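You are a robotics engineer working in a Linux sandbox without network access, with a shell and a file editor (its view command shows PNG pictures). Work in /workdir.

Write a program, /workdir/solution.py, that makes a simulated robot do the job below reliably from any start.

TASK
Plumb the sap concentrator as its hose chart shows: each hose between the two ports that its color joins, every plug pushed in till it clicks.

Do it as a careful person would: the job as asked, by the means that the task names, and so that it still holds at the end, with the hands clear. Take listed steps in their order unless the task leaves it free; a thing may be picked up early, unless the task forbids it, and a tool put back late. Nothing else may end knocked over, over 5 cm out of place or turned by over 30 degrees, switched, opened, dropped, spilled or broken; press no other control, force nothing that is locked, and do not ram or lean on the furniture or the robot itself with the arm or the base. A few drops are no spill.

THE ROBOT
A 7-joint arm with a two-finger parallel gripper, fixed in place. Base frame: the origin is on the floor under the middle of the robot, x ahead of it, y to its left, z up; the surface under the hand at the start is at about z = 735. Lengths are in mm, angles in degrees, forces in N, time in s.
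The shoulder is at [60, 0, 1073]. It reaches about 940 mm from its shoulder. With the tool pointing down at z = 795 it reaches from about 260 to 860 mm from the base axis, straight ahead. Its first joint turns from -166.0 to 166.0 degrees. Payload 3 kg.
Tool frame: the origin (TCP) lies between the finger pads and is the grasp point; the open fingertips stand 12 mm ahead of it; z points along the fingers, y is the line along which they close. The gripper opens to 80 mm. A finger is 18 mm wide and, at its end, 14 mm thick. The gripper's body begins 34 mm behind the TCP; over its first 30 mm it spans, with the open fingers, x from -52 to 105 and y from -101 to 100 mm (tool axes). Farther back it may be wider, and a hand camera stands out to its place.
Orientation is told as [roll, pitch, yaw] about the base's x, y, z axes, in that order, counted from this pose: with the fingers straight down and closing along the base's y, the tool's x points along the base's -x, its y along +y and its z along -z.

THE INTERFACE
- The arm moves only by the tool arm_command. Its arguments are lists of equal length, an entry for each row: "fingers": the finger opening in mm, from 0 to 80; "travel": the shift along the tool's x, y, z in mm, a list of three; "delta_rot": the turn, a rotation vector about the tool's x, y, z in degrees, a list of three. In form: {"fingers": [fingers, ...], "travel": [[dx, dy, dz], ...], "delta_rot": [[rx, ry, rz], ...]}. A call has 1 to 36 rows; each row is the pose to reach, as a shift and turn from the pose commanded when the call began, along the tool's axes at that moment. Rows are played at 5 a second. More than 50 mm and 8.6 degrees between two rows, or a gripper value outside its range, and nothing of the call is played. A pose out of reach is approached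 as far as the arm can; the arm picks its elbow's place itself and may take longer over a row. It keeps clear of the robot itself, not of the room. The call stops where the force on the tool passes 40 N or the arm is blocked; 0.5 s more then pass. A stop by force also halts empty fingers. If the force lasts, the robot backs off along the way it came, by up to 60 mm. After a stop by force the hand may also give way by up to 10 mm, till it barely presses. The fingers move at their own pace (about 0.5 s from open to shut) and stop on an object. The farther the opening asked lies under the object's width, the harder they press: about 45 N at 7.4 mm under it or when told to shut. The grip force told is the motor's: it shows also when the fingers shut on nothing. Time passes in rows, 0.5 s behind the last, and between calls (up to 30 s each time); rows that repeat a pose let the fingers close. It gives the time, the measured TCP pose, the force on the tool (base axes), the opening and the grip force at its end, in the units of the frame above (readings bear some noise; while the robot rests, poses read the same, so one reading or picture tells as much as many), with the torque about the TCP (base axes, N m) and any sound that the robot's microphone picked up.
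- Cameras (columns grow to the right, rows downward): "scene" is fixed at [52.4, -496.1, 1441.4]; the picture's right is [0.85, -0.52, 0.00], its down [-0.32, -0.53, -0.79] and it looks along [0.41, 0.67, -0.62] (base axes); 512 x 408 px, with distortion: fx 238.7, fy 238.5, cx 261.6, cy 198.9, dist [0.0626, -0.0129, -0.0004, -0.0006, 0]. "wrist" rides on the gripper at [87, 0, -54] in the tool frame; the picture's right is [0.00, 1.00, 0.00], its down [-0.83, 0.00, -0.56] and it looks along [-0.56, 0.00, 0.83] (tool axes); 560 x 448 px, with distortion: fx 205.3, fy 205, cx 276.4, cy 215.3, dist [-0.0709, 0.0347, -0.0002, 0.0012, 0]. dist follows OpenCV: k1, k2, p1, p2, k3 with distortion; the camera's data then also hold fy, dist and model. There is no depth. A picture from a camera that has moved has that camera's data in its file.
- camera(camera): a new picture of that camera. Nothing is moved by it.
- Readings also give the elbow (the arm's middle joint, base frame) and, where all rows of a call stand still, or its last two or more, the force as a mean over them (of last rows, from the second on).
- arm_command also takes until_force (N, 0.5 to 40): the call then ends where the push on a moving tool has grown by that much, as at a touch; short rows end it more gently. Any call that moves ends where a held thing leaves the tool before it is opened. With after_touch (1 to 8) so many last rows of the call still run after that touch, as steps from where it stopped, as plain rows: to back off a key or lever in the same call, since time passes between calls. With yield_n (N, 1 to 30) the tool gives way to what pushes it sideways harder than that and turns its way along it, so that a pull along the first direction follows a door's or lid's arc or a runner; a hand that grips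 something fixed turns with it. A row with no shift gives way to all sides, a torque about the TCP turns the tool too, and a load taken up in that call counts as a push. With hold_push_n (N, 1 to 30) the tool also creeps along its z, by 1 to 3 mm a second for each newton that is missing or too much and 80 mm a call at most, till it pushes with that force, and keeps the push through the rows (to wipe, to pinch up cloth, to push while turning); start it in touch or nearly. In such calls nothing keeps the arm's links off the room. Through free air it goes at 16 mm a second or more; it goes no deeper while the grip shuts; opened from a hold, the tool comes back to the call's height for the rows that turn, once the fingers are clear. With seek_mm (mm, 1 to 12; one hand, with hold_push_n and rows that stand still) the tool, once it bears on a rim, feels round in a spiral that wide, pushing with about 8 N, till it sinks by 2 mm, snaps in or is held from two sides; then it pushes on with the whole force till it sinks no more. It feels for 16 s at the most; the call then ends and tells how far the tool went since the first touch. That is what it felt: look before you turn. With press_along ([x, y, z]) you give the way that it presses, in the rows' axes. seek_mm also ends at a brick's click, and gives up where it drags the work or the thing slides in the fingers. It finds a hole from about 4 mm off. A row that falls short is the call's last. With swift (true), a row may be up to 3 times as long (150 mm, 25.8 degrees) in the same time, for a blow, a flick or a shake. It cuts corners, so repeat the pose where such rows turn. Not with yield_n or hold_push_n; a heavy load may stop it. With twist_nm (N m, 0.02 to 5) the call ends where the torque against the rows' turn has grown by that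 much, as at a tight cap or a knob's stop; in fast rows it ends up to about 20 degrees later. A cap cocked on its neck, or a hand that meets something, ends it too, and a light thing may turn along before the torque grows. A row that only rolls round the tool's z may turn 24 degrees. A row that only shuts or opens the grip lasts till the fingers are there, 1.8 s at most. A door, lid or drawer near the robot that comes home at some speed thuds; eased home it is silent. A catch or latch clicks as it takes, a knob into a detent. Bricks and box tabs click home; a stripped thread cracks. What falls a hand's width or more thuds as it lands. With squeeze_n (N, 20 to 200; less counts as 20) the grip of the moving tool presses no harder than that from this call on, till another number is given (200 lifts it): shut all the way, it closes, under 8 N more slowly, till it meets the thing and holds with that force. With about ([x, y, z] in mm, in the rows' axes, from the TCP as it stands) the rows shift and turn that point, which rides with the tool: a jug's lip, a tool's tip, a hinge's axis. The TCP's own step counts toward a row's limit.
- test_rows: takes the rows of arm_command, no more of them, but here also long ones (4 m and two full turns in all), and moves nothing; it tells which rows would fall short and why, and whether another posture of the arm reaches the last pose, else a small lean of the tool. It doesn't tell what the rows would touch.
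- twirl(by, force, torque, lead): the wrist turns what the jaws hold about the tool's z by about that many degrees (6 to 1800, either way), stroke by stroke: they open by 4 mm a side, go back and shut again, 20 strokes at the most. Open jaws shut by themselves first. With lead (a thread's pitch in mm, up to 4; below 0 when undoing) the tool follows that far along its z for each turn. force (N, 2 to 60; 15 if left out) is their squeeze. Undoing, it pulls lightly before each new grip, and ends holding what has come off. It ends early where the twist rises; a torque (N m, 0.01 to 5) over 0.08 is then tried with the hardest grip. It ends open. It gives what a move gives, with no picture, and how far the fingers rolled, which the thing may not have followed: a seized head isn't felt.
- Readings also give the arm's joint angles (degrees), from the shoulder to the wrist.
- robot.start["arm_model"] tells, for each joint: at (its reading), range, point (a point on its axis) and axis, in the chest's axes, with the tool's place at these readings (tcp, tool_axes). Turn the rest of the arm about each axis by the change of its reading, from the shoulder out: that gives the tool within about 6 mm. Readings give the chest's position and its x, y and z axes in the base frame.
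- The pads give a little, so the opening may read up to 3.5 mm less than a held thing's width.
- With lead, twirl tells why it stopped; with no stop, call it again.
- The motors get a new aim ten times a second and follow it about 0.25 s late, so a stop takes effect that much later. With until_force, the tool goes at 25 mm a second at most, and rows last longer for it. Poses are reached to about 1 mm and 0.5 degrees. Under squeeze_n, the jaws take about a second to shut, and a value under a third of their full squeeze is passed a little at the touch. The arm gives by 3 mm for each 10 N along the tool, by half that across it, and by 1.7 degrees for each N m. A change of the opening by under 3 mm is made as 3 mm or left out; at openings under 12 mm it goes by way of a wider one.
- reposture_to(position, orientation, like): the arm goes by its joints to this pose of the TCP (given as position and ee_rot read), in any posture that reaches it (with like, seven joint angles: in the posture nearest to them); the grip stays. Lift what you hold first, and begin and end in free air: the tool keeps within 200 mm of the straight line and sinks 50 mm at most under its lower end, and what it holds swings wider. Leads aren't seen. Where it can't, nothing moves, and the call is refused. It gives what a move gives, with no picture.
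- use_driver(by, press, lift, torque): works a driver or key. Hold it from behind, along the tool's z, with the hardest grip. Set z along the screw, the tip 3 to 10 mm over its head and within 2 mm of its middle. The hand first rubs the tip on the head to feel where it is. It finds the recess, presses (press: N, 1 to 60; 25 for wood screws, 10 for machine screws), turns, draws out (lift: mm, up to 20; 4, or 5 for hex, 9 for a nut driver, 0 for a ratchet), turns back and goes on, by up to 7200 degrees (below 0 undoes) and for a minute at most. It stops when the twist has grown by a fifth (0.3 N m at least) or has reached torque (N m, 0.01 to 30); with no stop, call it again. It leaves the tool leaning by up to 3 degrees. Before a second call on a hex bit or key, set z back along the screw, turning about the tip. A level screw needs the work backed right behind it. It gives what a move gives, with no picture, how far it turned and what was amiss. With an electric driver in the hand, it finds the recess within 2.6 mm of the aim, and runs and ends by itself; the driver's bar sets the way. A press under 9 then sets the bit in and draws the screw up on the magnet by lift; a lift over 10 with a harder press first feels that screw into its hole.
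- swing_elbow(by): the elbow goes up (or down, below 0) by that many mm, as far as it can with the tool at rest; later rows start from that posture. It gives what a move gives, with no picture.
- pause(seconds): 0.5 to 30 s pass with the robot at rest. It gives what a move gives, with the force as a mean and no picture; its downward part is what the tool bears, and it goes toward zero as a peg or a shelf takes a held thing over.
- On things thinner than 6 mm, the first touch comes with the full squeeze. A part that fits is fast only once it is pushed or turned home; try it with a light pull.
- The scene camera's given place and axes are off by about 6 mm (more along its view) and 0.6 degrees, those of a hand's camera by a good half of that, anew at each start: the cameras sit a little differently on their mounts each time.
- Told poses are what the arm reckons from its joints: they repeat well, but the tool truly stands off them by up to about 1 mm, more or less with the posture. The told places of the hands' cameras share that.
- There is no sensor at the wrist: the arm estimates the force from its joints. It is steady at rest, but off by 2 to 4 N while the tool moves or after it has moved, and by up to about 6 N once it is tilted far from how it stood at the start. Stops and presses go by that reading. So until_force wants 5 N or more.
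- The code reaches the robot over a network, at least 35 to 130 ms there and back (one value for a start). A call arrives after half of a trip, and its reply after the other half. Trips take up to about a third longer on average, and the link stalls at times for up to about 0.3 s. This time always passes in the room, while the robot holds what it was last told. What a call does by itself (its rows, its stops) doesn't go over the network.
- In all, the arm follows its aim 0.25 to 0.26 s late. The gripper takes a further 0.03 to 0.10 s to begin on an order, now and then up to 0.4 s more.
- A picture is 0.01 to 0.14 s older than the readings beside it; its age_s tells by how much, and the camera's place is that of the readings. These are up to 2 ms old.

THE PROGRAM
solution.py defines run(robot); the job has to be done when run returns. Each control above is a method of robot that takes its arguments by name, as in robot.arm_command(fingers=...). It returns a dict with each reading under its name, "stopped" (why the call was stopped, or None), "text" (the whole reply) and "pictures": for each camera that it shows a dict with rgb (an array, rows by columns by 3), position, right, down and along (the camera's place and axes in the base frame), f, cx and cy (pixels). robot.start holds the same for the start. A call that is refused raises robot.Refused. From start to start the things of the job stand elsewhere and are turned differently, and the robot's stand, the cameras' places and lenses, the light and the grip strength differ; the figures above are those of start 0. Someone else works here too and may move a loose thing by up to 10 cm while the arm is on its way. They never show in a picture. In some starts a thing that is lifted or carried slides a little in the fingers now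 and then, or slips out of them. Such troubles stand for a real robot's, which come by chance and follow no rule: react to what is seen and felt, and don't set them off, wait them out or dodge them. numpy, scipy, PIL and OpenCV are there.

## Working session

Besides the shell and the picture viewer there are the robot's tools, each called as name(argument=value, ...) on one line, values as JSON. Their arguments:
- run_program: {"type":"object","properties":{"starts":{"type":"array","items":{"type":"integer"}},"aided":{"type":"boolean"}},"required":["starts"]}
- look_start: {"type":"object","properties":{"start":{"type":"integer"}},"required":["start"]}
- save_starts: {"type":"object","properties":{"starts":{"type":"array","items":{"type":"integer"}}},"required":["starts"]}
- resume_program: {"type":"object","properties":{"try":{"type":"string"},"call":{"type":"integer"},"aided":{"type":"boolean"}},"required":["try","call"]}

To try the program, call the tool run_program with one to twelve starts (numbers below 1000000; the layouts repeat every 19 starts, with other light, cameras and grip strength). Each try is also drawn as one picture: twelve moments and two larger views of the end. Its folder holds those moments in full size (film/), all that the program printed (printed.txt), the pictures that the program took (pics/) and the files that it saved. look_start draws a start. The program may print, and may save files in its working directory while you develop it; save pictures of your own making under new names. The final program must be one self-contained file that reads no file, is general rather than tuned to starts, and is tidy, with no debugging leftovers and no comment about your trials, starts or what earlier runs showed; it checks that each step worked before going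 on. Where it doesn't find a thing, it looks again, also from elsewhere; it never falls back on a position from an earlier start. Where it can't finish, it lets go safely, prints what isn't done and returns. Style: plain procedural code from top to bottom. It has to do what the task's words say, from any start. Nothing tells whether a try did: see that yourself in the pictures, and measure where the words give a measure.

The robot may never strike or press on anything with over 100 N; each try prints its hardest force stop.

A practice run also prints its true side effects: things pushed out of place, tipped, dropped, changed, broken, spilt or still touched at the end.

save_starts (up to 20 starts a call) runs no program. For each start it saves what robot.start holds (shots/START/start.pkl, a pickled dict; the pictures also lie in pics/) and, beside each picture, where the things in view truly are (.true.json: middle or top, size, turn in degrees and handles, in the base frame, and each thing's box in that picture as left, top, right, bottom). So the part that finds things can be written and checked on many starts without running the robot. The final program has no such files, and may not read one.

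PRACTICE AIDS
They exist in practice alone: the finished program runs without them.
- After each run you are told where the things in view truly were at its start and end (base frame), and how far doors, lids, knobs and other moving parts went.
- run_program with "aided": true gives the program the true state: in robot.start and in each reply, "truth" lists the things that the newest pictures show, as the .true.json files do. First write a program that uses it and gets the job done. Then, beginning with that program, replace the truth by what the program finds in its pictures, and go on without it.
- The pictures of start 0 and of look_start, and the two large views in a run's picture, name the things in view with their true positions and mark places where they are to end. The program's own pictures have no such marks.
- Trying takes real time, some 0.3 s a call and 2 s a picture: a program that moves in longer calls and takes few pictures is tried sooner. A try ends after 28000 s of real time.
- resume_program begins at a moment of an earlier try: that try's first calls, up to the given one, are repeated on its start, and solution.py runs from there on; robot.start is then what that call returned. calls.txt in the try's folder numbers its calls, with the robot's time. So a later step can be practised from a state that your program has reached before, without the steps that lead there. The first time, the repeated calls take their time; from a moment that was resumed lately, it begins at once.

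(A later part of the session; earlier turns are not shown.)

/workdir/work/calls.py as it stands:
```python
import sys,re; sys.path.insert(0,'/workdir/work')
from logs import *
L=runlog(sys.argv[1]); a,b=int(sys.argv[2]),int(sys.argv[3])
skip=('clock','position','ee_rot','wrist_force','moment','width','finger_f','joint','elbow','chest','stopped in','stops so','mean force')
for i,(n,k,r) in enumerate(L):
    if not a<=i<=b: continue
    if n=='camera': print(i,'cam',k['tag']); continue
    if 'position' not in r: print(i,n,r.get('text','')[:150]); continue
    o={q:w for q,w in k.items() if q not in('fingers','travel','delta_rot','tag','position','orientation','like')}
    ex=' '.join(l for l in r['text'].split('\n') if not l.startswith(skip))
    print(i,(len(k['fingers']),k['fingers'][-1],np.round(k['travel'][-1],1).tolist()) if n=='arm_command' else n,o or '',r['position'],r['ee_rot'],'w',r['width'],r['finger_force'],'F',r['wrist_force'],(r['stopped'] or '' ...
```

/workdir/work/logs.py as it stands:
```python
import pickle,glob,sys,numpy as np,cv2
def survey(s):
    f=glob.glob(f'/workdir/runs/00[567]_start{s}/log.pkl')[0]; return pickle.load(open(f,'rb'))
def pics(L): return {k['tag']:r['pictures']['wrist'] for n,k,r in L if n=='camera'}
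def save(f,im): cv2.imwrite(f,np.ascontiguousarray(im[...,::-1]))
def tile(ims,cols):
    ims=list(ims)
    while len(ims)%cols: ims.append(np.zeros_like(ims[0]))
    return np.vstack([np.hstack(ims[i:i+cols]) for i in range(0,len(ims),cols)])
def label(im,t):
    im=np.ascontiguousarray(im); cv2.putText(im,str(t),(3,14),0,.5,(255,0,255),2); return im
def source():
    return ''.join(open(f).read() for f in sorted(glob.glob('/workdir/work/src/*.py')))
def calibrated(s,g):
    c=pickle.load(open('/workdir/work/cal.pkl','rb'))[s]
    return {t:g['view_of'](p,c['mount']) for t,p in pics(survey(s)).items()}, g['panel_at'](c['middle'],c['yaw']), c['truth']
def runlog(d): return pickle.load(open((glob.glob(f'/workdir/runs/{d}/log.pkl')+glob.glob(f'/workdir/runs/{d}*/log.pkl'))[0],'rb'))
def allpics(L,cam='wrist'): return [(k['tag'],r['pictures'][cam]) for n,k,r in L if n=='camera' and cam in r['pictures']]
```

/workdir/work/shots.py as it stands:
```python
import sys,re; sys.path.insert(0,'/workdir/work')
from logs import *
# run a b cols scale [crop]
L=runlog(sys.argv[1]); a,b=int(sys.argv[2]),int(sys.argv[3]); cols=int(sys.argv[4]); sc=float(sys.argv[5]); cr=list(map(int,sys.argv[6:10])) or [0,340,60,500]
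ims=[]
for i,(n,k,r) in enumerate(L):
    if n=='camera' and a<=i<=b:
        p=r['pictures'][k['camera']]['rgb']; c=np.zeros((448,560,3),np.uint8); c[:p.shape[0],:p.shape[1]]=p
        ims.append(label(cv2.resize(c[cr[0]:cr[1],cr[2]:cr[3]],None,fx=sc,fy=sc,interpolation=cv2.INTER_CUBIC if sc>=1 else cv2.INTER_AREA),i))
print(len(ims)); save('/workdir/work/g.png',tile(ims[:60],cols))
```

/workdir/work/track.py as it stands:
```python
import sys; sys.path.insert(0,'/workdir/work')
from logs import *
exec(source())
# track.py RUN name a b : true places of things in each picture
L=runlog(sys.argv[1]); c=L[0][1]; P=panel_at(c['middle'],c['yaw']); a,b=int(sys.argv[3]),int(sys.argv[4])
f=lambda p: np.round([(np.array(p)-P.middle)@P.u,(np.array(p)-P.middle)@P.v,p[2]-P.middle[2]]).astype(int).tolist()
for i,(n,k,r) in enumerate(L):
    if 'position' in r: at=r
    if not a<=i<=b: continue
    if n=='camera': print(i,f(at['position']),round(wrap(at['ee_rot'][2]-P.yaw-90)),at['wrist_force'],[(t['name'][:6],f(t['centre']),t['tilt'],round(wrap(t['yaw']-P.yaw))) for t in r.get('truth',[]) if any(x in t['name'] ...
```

run_program(starts=[1,2,4,14], aided=true)

```text
start 1: the program ran to its end; ended at 142 s after 93 calls; force stops 0; side effects: none; picture: runs/019_start1/film.png
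truly, at the start (base frame, mm): white hose middle [238.0, 668.0, 785.0]; white hose plug middle [152.0, 734.0, 743.0], turned -85.0 degrees; white hose plug middle [283.0, 583.0, 766.0], turned -32.0 degrees; yellow hose middle [407.0, 574.0, 751.0]; yellow hose plug middle [324.0, 541.0, 766.0], turned -45.0 degrees; yellow hose plug middle [375.0, 491.0, 766.0], turned -45.0 degrees; green hose middle [498.0, 483.0, 751.0]; green hose plug middle [414.0, 451.0, 766.0], turned -45.0 degrees; green hose plug middle [465.0, 400.0, 766.0], turned -45.0 degrees; blue hose middle [588.0, 393.0, 751.0]; blue hose plug middle [505.0, 360.0, 766.0], turned -45.0 degrees; blue hose plug middle [556.0, 309.0, 766.0], turned -45.0 degrees; red hose middle [679.0, 302.0, 751.0]; red hose plug middle [595.0, 270.0, 766.0], turned -45.0 degrees; red hose plug middle [646.0, 219.0, 766.0], turned -45.0 degrees; hose rest middle [436.0, 422.0, 748.0], turned -45.0 degrees
truly, at the end (base frame, mm): white hose middle [272.0, 557.0, 787.0]; white hose plug middle [208.0, 568.0, 766.0], turned -4.0 degrees; white hose plug middle [291.0, 486.0, 766.0], turned -23.0 degrees; yellow hose middle [407.0, 573.0, 751.0]; yellow hose plug middle [323.0, 540.0, 766.0], turned -45.0 degrees; yellow hose plug middle [374.0, 489.0, 766.0], turned -45.0 degrees; green hose middle [497.0, 483.0, 751.0]; green hose plug middle [414.0, 450.0, 766.0], turned -45.0 degrees; green hose plug middle [465.0, 399.0, 766.0], turned -44.0 degrees; blue hose middle [588.0, 392.0, 751.0]; blue hose plug middle [505.0, 359.0, 766.0], turned -45.0 degrees; blue hose plug middle [556.0, 309.0, 766.0], turned -45.0 degrees; red hose middle [679.0, 302.0, 751.0]; red hose plug middle [596.0, 269.0, 766.0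], turned -45.0 degrees; red hose plug middle [647.0, 218.0, 766.0], turned -45.0 degrees; hose rest middle [436.0, 420.0, 748.0], turned -45.0 degrees
14 stock wyyggbbrr [0, 1, 2, 3, 4, 5, 6, 7, 8, 9] 
32 loose white s1.01 uvh [-423.   81.  -18.] tilt 90 top 59 barb -31 el 7 
32 plan 172 pinch 76 slant 78 [4. 0. 8.] 24.0 wall (-369, 80, 0) 
   40 [-414.  105.  -12.] 17.8 [-1.1, 0.0, 0.8]  tilt 94 [29.  1. 10.]
   45 [-375.   80.   35.] 15.8 [-4.2, 2.0, -1.1]  tilt 15 [ 0. -3. 27.]
48 upright 0.50 [0.38 0.46 0.43 0.56 0.45 0.36] 
50 held s0.49 [ 0.4 -0.3 -0. ] p1 true [-5.  2. -0.] t15 
70 stock wyyggbbrr [1, 2, 3, 4, 5, 6, 7, 8, 9] 
92 end {0, 2}

start 2: the program ran to its end; ended at 517 s after 352 calls; force stops 0; side effects: none; picture: runs/019_start2/film.png
truly, at the start (base frame, mm): white hose middle [337.0, 624.0, 750.0]; white hose plug middle [258.0, 606.0, 766.0], turned -46.0 degrees; white hose plug middle [308.0, 554.0, 766.0], turned -46.0 degrees; yellow hose middle [427.0, 532.0, 751.0]; yellow hose plug middle [347.0, 514.0, 766.0], turned -46.0 degrees; yellow hose plug middle [397.0, 462.0, 766.0], turned -46.0 degrees; green hose middle [516.0, 441.0, 750.0]; green hose plug middle [436.0, 421.0, 766.0], turned -46.0 degrees; green hose plug middle [485.0, 369.0, 766.0], turned -46.0 degrees; blue hose middle [605.0, 349.0, 750.0]; blue hose plug middle [524.0, 329.0, 766.0], turned -46.0 degrees; blue hose plug middle [574.0, 277.0, 766.0], turned -46.0 degrees; red hose middle [694.0, 236.0, 769.0]; red hose plug middle [613.0, 236.0, 766.0], turned -50.0 degrees; red hose plug middle [694.0, 141.0, 745.0], turned -49.0 degrees; hose rest middle [457.0, 392.0, 748.0], turned -46.0 degrees
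truly, at the end (base frame, mm): white hose middle [334.0, 621.0, 750.0]; white hose plug middle [255.0, 601.0, 766.0], turned -46.0 degrees; white hose plug middle [305.0, 550.0, 766.0], turned -46.0 degrees; yellow hose middle [425.0, 529.0, 751.0]; yellow hose plug middle [344.0, 509.0, 766.0], turned -48.0 degrees; yellow hose plug middle [394.0, 458.0, 766.0], turned -47.0 degrees; green hose middle [515.0, 437.0, 750.0]; green hose plug middle [434.0, 418.0, 766.0], turned -48.0 degrees; green hose plug middle [483.0, 366.0, 766.0], turned -47.0 degrees; blue hose middle [605.0, 346.0, 750.0]; blue hose plug middle [523.0, 326.0, 766.0], turned -48.0 degrees; blue hose plug middle [572.0, 274.0, 766.0], turned -48.0 degrees; red hose middle [740.0, 190.0, 770.0]; red hose plug middle [661.0, 182.0, 766.0], turned -44.0 degrees; red hose plug middle [741.0, 99.0, 746.0], turned -45.0 degrees; hose rest middle [455.0, 389.0, 748.0], turned -46.0 degrees
15 stock wwyyggbbr [0, 1, 2, 3, 4, 5, 6, 7, 8, 9] 
34 loose red s0.81 uvh [330.  96. -16.] tilt 91 top -94 barb 176 el 10 
48 held s0.48 [10.8  0.7 -0.1] p-6 true [-2. -0. 13.] t10 
51 missed t=65.6 uvh=[278.5 108.   54. ] w=15.6 F=[-0.3, 1.6, 1.0] stopped in row 2: the force on th
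53 held s0.63 [-0.2  0.5 -0.1] p-6 true [-2. -0. -0.] t10 
74 stock wwyyggbbr [0, 1, 2, 3, 4, 5, 6, 7, 8, 9] 
92 loose red s0.89 uvh [391.  98. -16.] tilt 91 top -91 barb 180 el 32 
127 stock wwyyggbbr [0, 1, 2, 3, 4, 5, 6, 7, 8, 9] 
145 loose red s0.91 uvh [393.  99. -16.] tilt 90 top -91 barb 179 el 24 
183 stock wwyyggbbr [0, 1, 2, 3, 4, 5, 6, 7, 8, 9] 
201 loose red s0.92 uvh [394.  98. -17.] tilt 90 top -92 barb 177 el 21 
240 stock wwyyggbbr [0, 1, 2, 3, 4, 5, 6, 7, 8, 9] 
259 loose red s0.93 uvh [394.  97. -17.] tilt 90 top -93 barb 177 el 21 
295 stock wwyyggbbr [0, 1, 2, 3, 4, 5, 6, 7, 8, 9] 
313 loose red s0.87 uvh [390. 102. -16.] tilt 90 top -92 barb 178 el 31 
350 stock wwyyggbbr [0, 1, 2, 3, 4, 5, 6, 7, 8, 9] 
351 end set()

start 4: the program ran to its end; ended at 322 s after 234 calls; force stops 6, the hardest at 54 N; side effects: none; picture: runs/019_start4/film.png
truly, at the start (base frame, mm): white hose middle [353.0, 623.0, 751.0]; white hose plug middle [244.0, 630.0, 745.0], turned -160.0 degrees; white hose plug middle [320.0, 545.0, 766.0], turned -50.0 degrees; yellow hose middle [443.0, 539.0, 751.0]; yellow hose plug middle [359.0, 506.0, 766.0], turned -45.0 degrees; yellow hose plug middle [410.0, 455.0, 766.0], turned -45.0 degrees; green hose middle [533.0, 448.0, 751.0]; green hose plug middle [450.0, 415.0, 766.0], turned -45.0 degrees; green hose plug middle [501.0, 365.0, 766.0], turned -45.0 degrees; blue hose middle [624.0, 358.0, 751.0]; blue hose plug middle [540.0, 325.0, 766.0], turned -45.0 degrees; blue hose plug middle [591.0, 274.0, 766.0], turned -45.0 degrees; red hose middle [714.0, 267.0, 751.0]; red hose plug middle [631.0, 234.0, 766.0], turned -45.0 degrees; red hose plug middle [682.0, 184.0, 766.0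], turned -45.0 degrees
truly, at the end (base frame, mm): white hose middle [300.0, 519.0, 811.0]; white hose plug middle [246.0, 532.0, 766.0], turned -39.0 degrees; white hose plug middle [325.0, 451.0, 766.0], turned -8.0 degrees; yellow hose middle [443.0, 538.0, 751.0]; yellow hose plug middle [359.0, 505.0, 766.0], turned -44.0 degrees; yellow hose plug middle [410.0, 454.0, 766.0], turned -45.0 degrees; green hose middle [533.0, 447.0, 751.0]; green hose plug middle [450.0, 414.0, 766.0], turned -44.0 degrees; green hose plug middle [501.0, 363.0, 766.0], turned -44.0 degrees; blue hose middle [624.0, 357.0, 751.0]; blue hose plug middle [540.0, 324.0, 766.0], turned -44.0 degrees; blue hose plug middle [591.0, 273.0, 766.0], turned -45.0 degrees; red hose middle [714.0, 267.0, 751.0]; red hose plug middle [631.0, 234.0, 766.0], turned -44.0 degrees; red hose plug middle [682.0, 182.0, 766.0], turned -44.0 degrees; hose rest middle [472.0, 386.0, 748.0], turned -45.0 degrees
14 stock wyyggbbrr [0, 1, 2, 3, 4, 5, 6, 7, 8, 9] 
32 loose white s0.97 uvh [-335.   72.  -14.] tilt 74 top 98 barb -3 el 32 
69 stock wyyggbbrr [0, 1, 2, 3, 4, 5, 6, 7, 8, 9] 
87 loose white s0.84 uvh [-392.   68.  -14.] tilt 84 top 108 barb 14 el 34 
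87 plan 132 pinch 77 slant 59 [4.   0.   6.75] 24.0 wall (-369, 80, 0) 
   94 [-404.   89.  -10.] 15.9 [2.6, 1.1, -1.4]  tilt 86 [23. -4. 14.]
   99 [-376.   80.   34.] 15.7 [-2.5, 4.2, -1.4]  tilt 4 [ 5. -3. 27.]
102 upright 0.56 [0.42 0.49 0.4  0.51 0.46 0.36] 
124 stock wyyggbbrr [1, 2, 3, 4, 5, 6, 7, 8, 9] 
139 held s0.43 [-6.6 -0.7 -0.1] p6 true [-10.  -2.   2.] t11 t=193.2 uvh=[-194.5   11.7   78.6] w=17.3 F=[-0.8, 7.9, -4.7] stopped in row 8: the force 
141 missed t=196.8 uvh=[-176.5    2.6   59. ] w=17.3 F=[-0.6, 8.4, -2.6] stopped in row 2: the force 
144 held s0.47 [-26.6  -1.1  -0. ] p3 true [ -9.  -3. -17.] t12 
146 missed t=201.5 uvh=[-176.8   -3.5   77.7] w=17.3 F=[-3.2, 12.6, -8.1] stopped in row 2: the force
148 held s0.02 [ 1.1  0.5 -0. ] p0 true [ -8.  -3. -36.] t13 
150 missed t=204.9 uvh=[-175.5   -1.2   81.5] w=17.3 F=[-4.5, 14.0, -7.9] stopped in row 2: the force
151 held s0.01 [ 1.3  0.9 -0. ] p0 true [ -8.  -3. -41.] t13 t=204.9 uvh=[-175.5   -1.2   81.5] w=17.3 F=[-4.5, 14.0, -7.9] stopped in row 2: the force
153 missed t=207.7 uvh=[-175.9    0.7   84.2] w=17.3 F=[-3.5, 13.8, -8.5] stopped in row 2: the force
153 lost t=207.7 uvh=[-175.9    0.7   84.2] w=17.3 F=[-3.5, 13.8, -8.5] stopped in row 2: the force
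171 stock yyggbbrr [2, 3, 4, 5, 6, 7, 8, 9] 
189 loose white s0.72 uvh [-221.   12.   16.] tilt 66 top 5 barb 112 el 33 
189 plan 105 pinch 55 slant -53 [-4.   0.   5.5] 24.0 wall (-210, -68, 90) 
   197 [-197.   10.   26.] 15.9 [1.0, 2.0, 0.0]  tilt 69 [-27.  -2.  17.]
   203 [-210.  -76.   33.] 15.7 [-4.3, -4.1, 1.9]  tilt 12 [-3. -3. 29.]
206 upright 0.75 [0.5  0.23 0.37 0.32 0.35 0.25] 
208 held s0.81 [10.1  0.4 -0.1] p-6 true [5. 0. 4.] t11 
232 stock yyggbbrr [1, 3, 4, 5, 6, 7, 8, 9] 
233 end {0, 2}

start 14: the program ran to its end; ended at 486 s after 339 calls; force stops 0; side effects: none; picture: runs/019_start14/film.png
truly, at the start (base frame, mm): white hose middle [257.0, 545.0, 768.0]; white hose plug middle [318.0, 477.0, 766.0], turned -20.0 degrees; yellow hose middle [443.0, 468.0, 751.0]; yellow hose plug middle [359.0, 435.0, 766.0], turned -45.0 degrees; yellow hose plug middle [410.0, 384.0, 766.0], turned -45.0 degrees; green hose middle [533.0, 377.0, 751.0]; green hose plug middle [450.0, 345.0, 766.0], turned -45.0 degrees; green hose plug middle [501.0, 294.0, 766.0], turned -45.0 degrees; blue hose middle [624.0, 287.0, 751.0]; blue hose plug middle [540.0, 254.0, 766.0], turned -45.0 degrees; blue hose plug middle [591.0, 203.0, 766.0], turned -45.0 degrees; red hose middle [714.0, 196.0, 751.0]; red hose plug middle [631.0, 164.0, 766.0], turned -45.0 degrees; red hose plug middle [682.0, 113.0, 766.0], turned -45.0 degrees; hose rest middle [472.0, 316.0, 748.0], turned -45.0 degrees
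truly, at the end (base frame, mm): white hose middle [246.0, 615.0, 767.0]; white hose plug middle [207.0, 611.0, 746.0], turned 58.0 degrees; white hose plug middle [267.0, 527.0, 766.0], turned -50.0 degrees; yellow hose middle [442.0, 467.0, 751.0]; yellow hose plug middle [358.0, 436.0, 766.0], turned -46.0 degrees; yellow hose plug middle [408.0, 385.0, 766.0], turned -46.0 degrees; green hose middle [533.0, 377.0, 751.0]; green hose plug middle [448.0, 345.0, 766.0], turned -46.0 degrees; green hose plug middle [499.0, 295.0, 766.0], turned -46.0 degrees; blue hose middle [623.0, 286.0, 751.0]; blue hose plug middle [539.0, 255.0, 766.0], turned -46.0 degrees; blue hose plug middle [589.0, 204.0, 766.0], turned -46.0 degrees; red hose middle [713.0, 196.0, 751.0]; red hose plug middle [629.0, 164.0, 766.0], turned -46.0 degrees; red hose plug middle [680.0, 113.0, 766.0], turned -46.0 degrees; hose rest middle [470.0, 316.0, 748.0], turned -45.0 degrees
14 stock wyyggbbrr [0, 1, 2, 3, 4, 5, 6, 7, 8, 9] 
32 loose white s0.85 uvh [-330.   40.  -16.] tilt 91 top 55 barb -35 el 12 
68 stock wyyggbbrr [0, 1, 2, 3, 4, 5, 6, 7, 8, 9] 
86 loose white s0.90 uvh [-396.   85.  -15.] tilt 91 top 17 barb -72 el 25 
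102 held s0.68 [12.2 -1.  -0. ] p-2 true [-2. -1. 14.] t5 
104 missed t=157.2 uvh=[-294.5   80.9   54.8] w=15.7 F=[0.3, 0.5, 2.1] stopped in row 2: the force on
128 stock wyyggbbrr [0, 1, 2, 3, 4, 5, 6, 7, 8, 9] 
146 loose white s0.91 uvh [-396.   83.  -14.] tilt 90 top 16 barb -74 el 27 
160 held s0.75 [-2.2 -0.7 -0. ] p-3 true [ 3. -0. -6.] t4 
178 stock wyyggbbrr [0, 1, 2, 3, 4, 5, 6, 7, 8, 9] 
196 loose white s0.89 uvh [-396.   82.  -14.] tilt 87 top 11 barb -80 el 26 
231 stock wyyggbbrr [0, 1, 2, 3, 4, 5, 6, 7, 8, 9] 
249 loose white s0.91 uvh [-396.   84.  -14.] tilt 90 top 15 barb -74 el 23 
284 stock wyyggbbrr [0, 1, 2, 3, 4, 5, 6, 7, 8, 9] 
302 loose white s0.90 uvh [-396.   85.  -14.] tilt 90 top 14 barb -76 el 26 
337 stock wyyggbbrr [0, 1, 2, 3, 4, 5, 6, 7, 8, 9] 
338 end set()
```

```bash
cd /workdir; python3 work/shots.py 019_start4 80 172 5 0.62; python3 work/calls.py 019_start4 128 139 | cut -c1-200; python3 work/track.py 019_start4 "white hose plug" 85 172
```

```text
26
128 cam stock wyyggbbrr [1, 
129 (3, 31.0, [-0.1, 1.4, 23.8]) {'until_force': 15} [264.8, 588.8, 816.5] [0.1, 0.2, 82.6] w 30.5 0.1 F [1.0, 2.1, 0.6]  
130 (2, 31.0, [0.7, -0.2, -0.6]) {'until_force': 15} [264.6, 587.5, 817.6] [0.1, 0.2, 82.6] w 30.5 0.0 F [1.7, 2.7, -0.6]  
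131 (2, 31.0, [-0.6, -0.2, 0.5]) {'until_force': 15} [264.8, 588.7, 816.4] [0.1, -0.3, 82.6] w 30.5 0.1 F [1.6, 1.8, 0.2]  
132 (4, 31.0, [0.8, -0.2, 34.3]) {'until_force': 9} [265.6, 587.9, 782.8] [-0.3, -0.3, 82.2] w 30.5 0.0 F [0.9, 1.5, 0.0]  
133 (2, 31.0, [-0.1, 0.7, 0.7]) {'until_force': 9} [264.7, 588.1, 782.1] [0.2, 0.5, 82.7] w 30.5 0.2 F [0.6, 2.4, -0.3]  
134 (2, 31.0, [-0.0, -0.2, -0.0]) {'until_force': 9} [265.1, 588.2, 782.3] [-0.2, -0.4, 82.3] w 30.5 0.1 F [0.7, 1.4, -0.6]  
135 (4, 0.0, [0.0, 0.0, 0.0])  [264.9, 588.1, 781.9] [-0.1, -0.4, 82.3] w 17.8 44.8 F [0.8, 1.4, -0.8]  
136 (4, 0.0, [0.2, 0.0, -25.8]) {'yield_n': 2} [264.6, 587.7, 807.2] [-0.1, -0.4, 82.3] w 17.8 45.1 F [1.1, 1.3, -2.8]  
137 (3, 0.0, [-0.3, -0.1, -38.7])  [264.9, 586.7, 844.5] [-0.2, -0.4, 82.3] w 17.8 45.8 F [1.0, -0.2, -7.5]  
138 (9, 0.0, [132.9, -78.4, -0.8])  [299.2, 487.4, 839.5] [0.8, -1.5, 82.5] w 17.3 44.7 F [-0.8, 7.9, -4.7] stopped in row 8: the force on the tool passed its limit at 54 N (the  
139 cam pick white
85 [-336, 124, 85] 0 [2.1, 1.0, -1.7] [('white ', [-392, 69, -14], 86, -154), ('white ', [-292, 66, 5], 0, -7)]
87 [-396, 54, 85] 0 [0.9, 0.1, -0.9] [('white ', [-392, 69, -14], 86, -154), ('white ', [-292, 66, 5], 0, -7)]
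94 [-404, 89, -11] 33 [2.6, 1.1, -1.4] [('white ', [-386, 69, -14], 86, -143), ('white ', [-293, 66, 5], 2, -4)]
99 [-376, 80, 34] 90 [-2.5, 4.2, -1.4] [('white ', [-371, 83, 7], 4, -45), ('white ', [-291, 66, 5], 3, -11)]
102 [-383, 80, 85] 90 [0.7, 0.1, -0.9] [('white ', [-380, 83, 57], 3, -45), ('white ', [-291, 66, 6], 4, -10)]
104 [-262, 0, 84] 143 [1.8, 0.8, -0.1] [('white ', [-263, 5, 56], 6, 7), ('white ', [-291, 66, 6], 4, -10)]
114 [0, 65, 240] 0 [2.1, 1.3, 0.1] [('white ', [-264, 6, 5], 1, 8), ('white ', [-291, 66, 6], 4, -10)]
116 [310, 81, 159] 0 [2.2, 0.3, -1.0] [('white ', [-291, 66, 6], 4, -10)]
118 [140, 40, 100] -40 [0.7, 0.6, -0.9] [('white ', [-291, 66, 6], 4, -10)]
120 [0, 71, 100] 0 [2.0, 0.0, 0.1] [('white ', [-291, 66, 6], 4, -10)]
122 [-140, 40, 100] 40 [2.2, 0.3, -0.3] [('white ', [-264, 6, 5], 1, 8), ('white ', [-291, 66, 6], 4, -10)]
124 [-311, 81, 160] 0 [1.1, 0.5, 0.0] [('white ', [-264, 6, 5], 1, 8), ('white ', [-291, 66, 6], 4, -10)]
126 [-293, 136, 94] 0 [1.4, -0.5, 0.6] [('white ', [-264, 6, 5], 1, 8), ('white ', [-291, 66, 6], 4, -10)]
128 [-289, 59, 79] 38 [2.5, 1.1, -0.7] [('white ', [-264, 6, 5], 1, 8), ('white ', [-291, 66, 6], 4, -10)]
139 [-195, 12, 79] 37 [-0.8, 7.9, -4.7] [('white ', [-264, 6, 5], 2, 8), ('white ', [-201, 24, 62], 11, 5)]
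144 [-179, 3, 83] 39 [-11.6, 27.1, -19.2] [('white ', [-264, 6, 5], 2, 7), ('white ', [-185, 15, 67], 12, 6)]
148 [-178, -4, 83] 39 [-4.3, 17.1, -11.0] [('white ', [-264, 6, 5], 2, 7), ('white ', [-184, 8, 67], 13, 5)]
151 [-176, -1, 81] 39 [-4.5, 14.0, -7.9] [('white ', [-264, 6, 6], 2, 7), ('white ', [-182, 11, 66], 13, 6)]
161 [-1, 65, 240] 0 [2.0, 1.8, -1.8] [('white ', [-264, 6, 6], 1, 6), ('white ', [-218, 7, 16], 67, 73)]
163 [309, 80, 160] 0 [1.5, 1.2, -0.7] [('white ', [-218, 7, 16], 67, 73)]
165 [139, 40, 100] -40 [2.1, 1.4, -0.4] [('white ', [-218, 7, 16], 67, 73)]
167 [-1, 70, 100] 0 [1.8, -0.3, -0.7] [('white ', [-218, 7, 16], 67, 73)]
169 [-140, 40, 100] 40 [1.3, 0.0, -0.6] [('white ', [-264, 6, 6], 1, 6), ('white ', [-218, 7, 16], 67, 73)]
171 [-311, 79, 160] 0 [2.4, 1.2, 0.0] [('white ', [-264, 6, 6], 1, 6), ('white ', [-221, 13, 16], 67, 73)]
```

View /workdir/work/g.png

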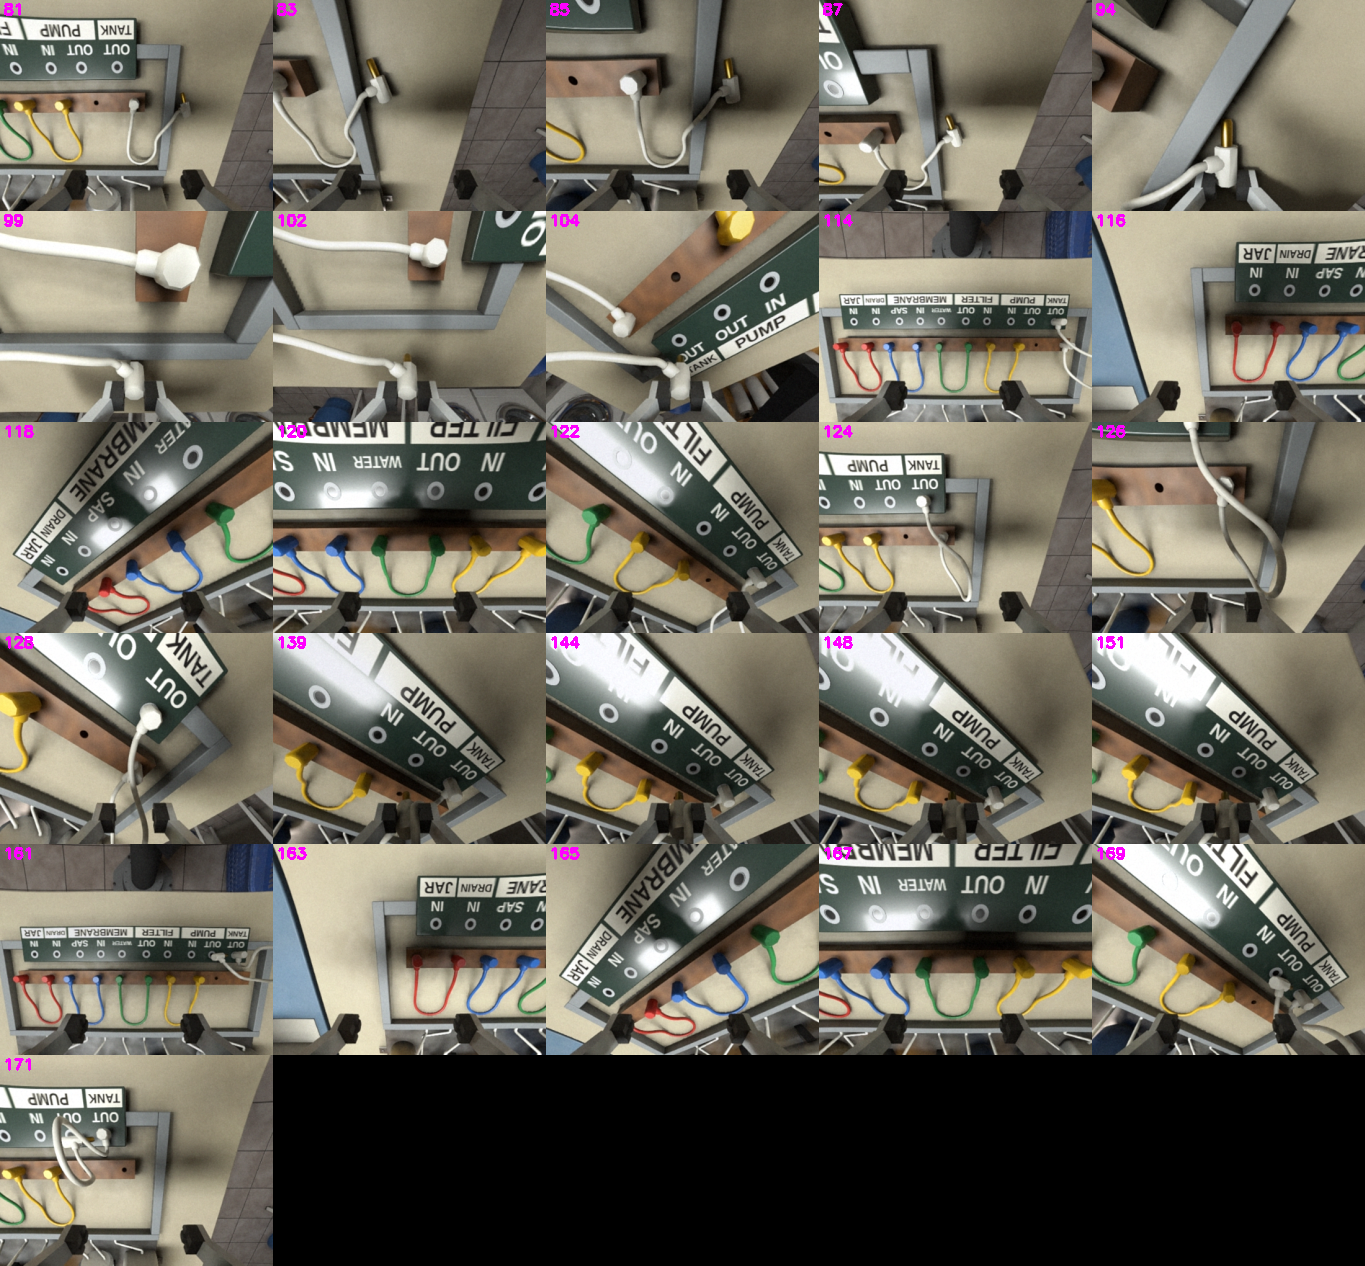

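```bash
cd /workdir; grep -l "limit at" runs/01[36]*/notes.txt; for r in 013_start30 013_start26 013_start19 016_start31; do echo $r; python3 work/calls.py $r 0 400 | grep "limit at" | cut -c1-190; done; cut -c1-100 runs/013_start30/notes.txt | sed -n 18,40p
```

```text
runs/013_start19/notes.txt
runs/013_start30/notes.txt
013_start30
196 (9, 31.0, [-213.5, -187.7, -3.0])  [600.1, 203.4, 828.2] [0.5, 3.6, 39.8] w 35.9 2.6 F [-6.5, 0.6, -3.2] stopped in row 7: the force on the tool passed its limit at 54 N (the  
198 (4, 31.0, [1.7, -107.8, -3.8])  [602.2, 182.0, 814.5] [1.6, 4.1, 40.3] w 36.3 4.0 F [-8.4, 2.8, -2.3] stopped in row 3: the force on the tool passed its limit at 51 N (the  
200 (6, 31.0, [-8.9, -89.8, -3.6])  [602.5, 173.5, 804.3] [2.4, 4.7, 41.2] w 37.1 4.5 F [-8.8, 4.0, -0.7] stopped in row 3: the force on the tool passed its limit at 46 N (the  
206 (2, 31.0, [-2.3, -3.3, -5.3])  [594.5, 179.3, 840.2] [2.7, 5.6, 42.6] w 34.7 1.9 F [-5.5, 2.5, -5.2] stopped in row 2: the force on the tool passed its limit at 41 N (the  
013_start26
013_start19
37 (2, 0.0, [0.0, 0.0, 0.0]) {'hold_push_n': 30, 'seek_mm': 4} [241.2, 528.3, 785.9] [0.5, -0.4, 24.9] w 16.0 49.2 F [-2.0, 1.2, 0.3] stopped in row 2: the force on the tool passed its limit
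196 (2, 0.0, [0.0, 0.0, 0.0]) {'hold_push_n': 30, 'seek_mm': 4} [451.0, 321.1, 785.7] [0.5, 0.4, 25.2] w 16.2 49.4 F [0.1, 1.9, 1.3] stopped in row 2: the force on the tool passed its limit 
016_start31
146 port 4 True h0.1 t=194.0 uvh=[-31.8   0.1  23.9] w=16.8 F=[0.0, -2.5, 3.7] stopped in row 2: it 
153 pick green s0.43 yaw 25 t=201.2 uvh=[24.8 87.4 69.6] w=30.4 F=[0.6, -0.1, 0.4]  
162 held s0.64 [ 0.5  0.  -0. ] p3 true [-1. -1.  0.] t1 t=212.8 uvh=[85.9 -0.7 84.9] w=16.8 F=[0.4,
170 port 6 True h-0.4 t=231.1 uvh=[85.  -0.6 23.6] w=16.8 F=[0.2, -0.5, 29.6]  mean force: [-1.57, -
178 pick blue s0.26 yaw -8 t=239.6 uvh=[79.1 83.2 70.1] w=30.4 F=[0.4, 0.0, -0.6]  
186 held s0.39 [ 1.4 -0.4 -0. ] p2 true [-2. -0.  0.] t1 t=249.8 uvh=[29.8 -1.  85.7] w=16.4 F=[7.5,
191 no click t=260.1 uvh=[30.   0.4 28.4] w=16.0 F=[0.3, 0.5, 22.3]  mean force: [-1.7, -0.78, 23.92
191 port 5 False h4.0 t=260.1 uvh=[30.   0.4 28.4] w=16.0 F=[0.3, 0.5, 22.3]  mean force: [-1.7, -0.
194 loose blue t=264.1 uvh=[29.2  1.5 64.5] w=31.2 F=[3.0, 1.4, -2.1]  
194 loose blue t=264.1 uvh=[29.2  1.5 64.5] w=31.2 F=[3.0, 1.4, -2.1]  
194 loose blue t=264.1 uvh=[29.2  1.5 64.5] w=31.2 F=[3.0, 1.4, -2.1]  
199 pick red s0.55 yaw -8 t=269.6 uvh=[186.6  59.7  53.4] w=36.3 F=[-8.4, 2.8, -2.3] stopped in row 
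201 pick failed t=272.5 uvh=[190.1  53.8  40.4] w=32.0 F=[-7.7, 4.1, -0.7] stopped in row 1: the for
224 pick red s0.56 yaw -8 t=300.9 uvh=[277.5  62.6  69.4] w=31.2 F=[-0.5, -0.5, -0.3]  stops so far:
233 held s0.25 [13.4 -0.1 -0. ] p1 true [-1. -1. 15.] t1 t=312.0 uvh=[2.623e+02 2.000e-01 8.470e+01]
237 no click t=316.4 uvh=[259.4  12.   60. ] w=15.2 F=[0.0, -1.5, 1.2] stopped in row 2: the force o
239 held s0.53 [-0.6 -0.2 -0. ] p-0 true [-1. -0. -0.] t0 t=317.6 uvh=[258.5  11.8  84.7] w=15.2 F=[
244 port 9 True h13.6 t=339.2 uvh=[261.7  -1.1  38.3] w=15.2 F=[0.1, 0.7, 2.4] stopped in row 2: it 
251 pick red s0.45 yaw -2 t=345.8 uvh=[206.3  69.   69.5] w=31.2 F=[0.5, -0.6, -0.2]  stops so far: 
258 held s0.46 [ 0.7 -0.6 -0. ] p-0 true [-2. -1.  0.] t3 t=354.9 uvh=[139.5   0.2  85.7] w=16.8 F=[
263 port 7 True h-0.5 t=366.6 uvh=[138.2  -0.6  23.1] w=16.8 F=[0.1, -1.1, 0.2] stopped in row 2: it
267 end [0, 1, 2, 3, 4, 6, 7, 9] t=372.2 uvh=[  0.3  30.2 239.8] w=80.0 F=[1.0, -0.5, -0.3]  stops s
```

```bash
cd /workdir; python3 work/shots.py 016_start31 148 206 5 0.62
```

```text
12
```

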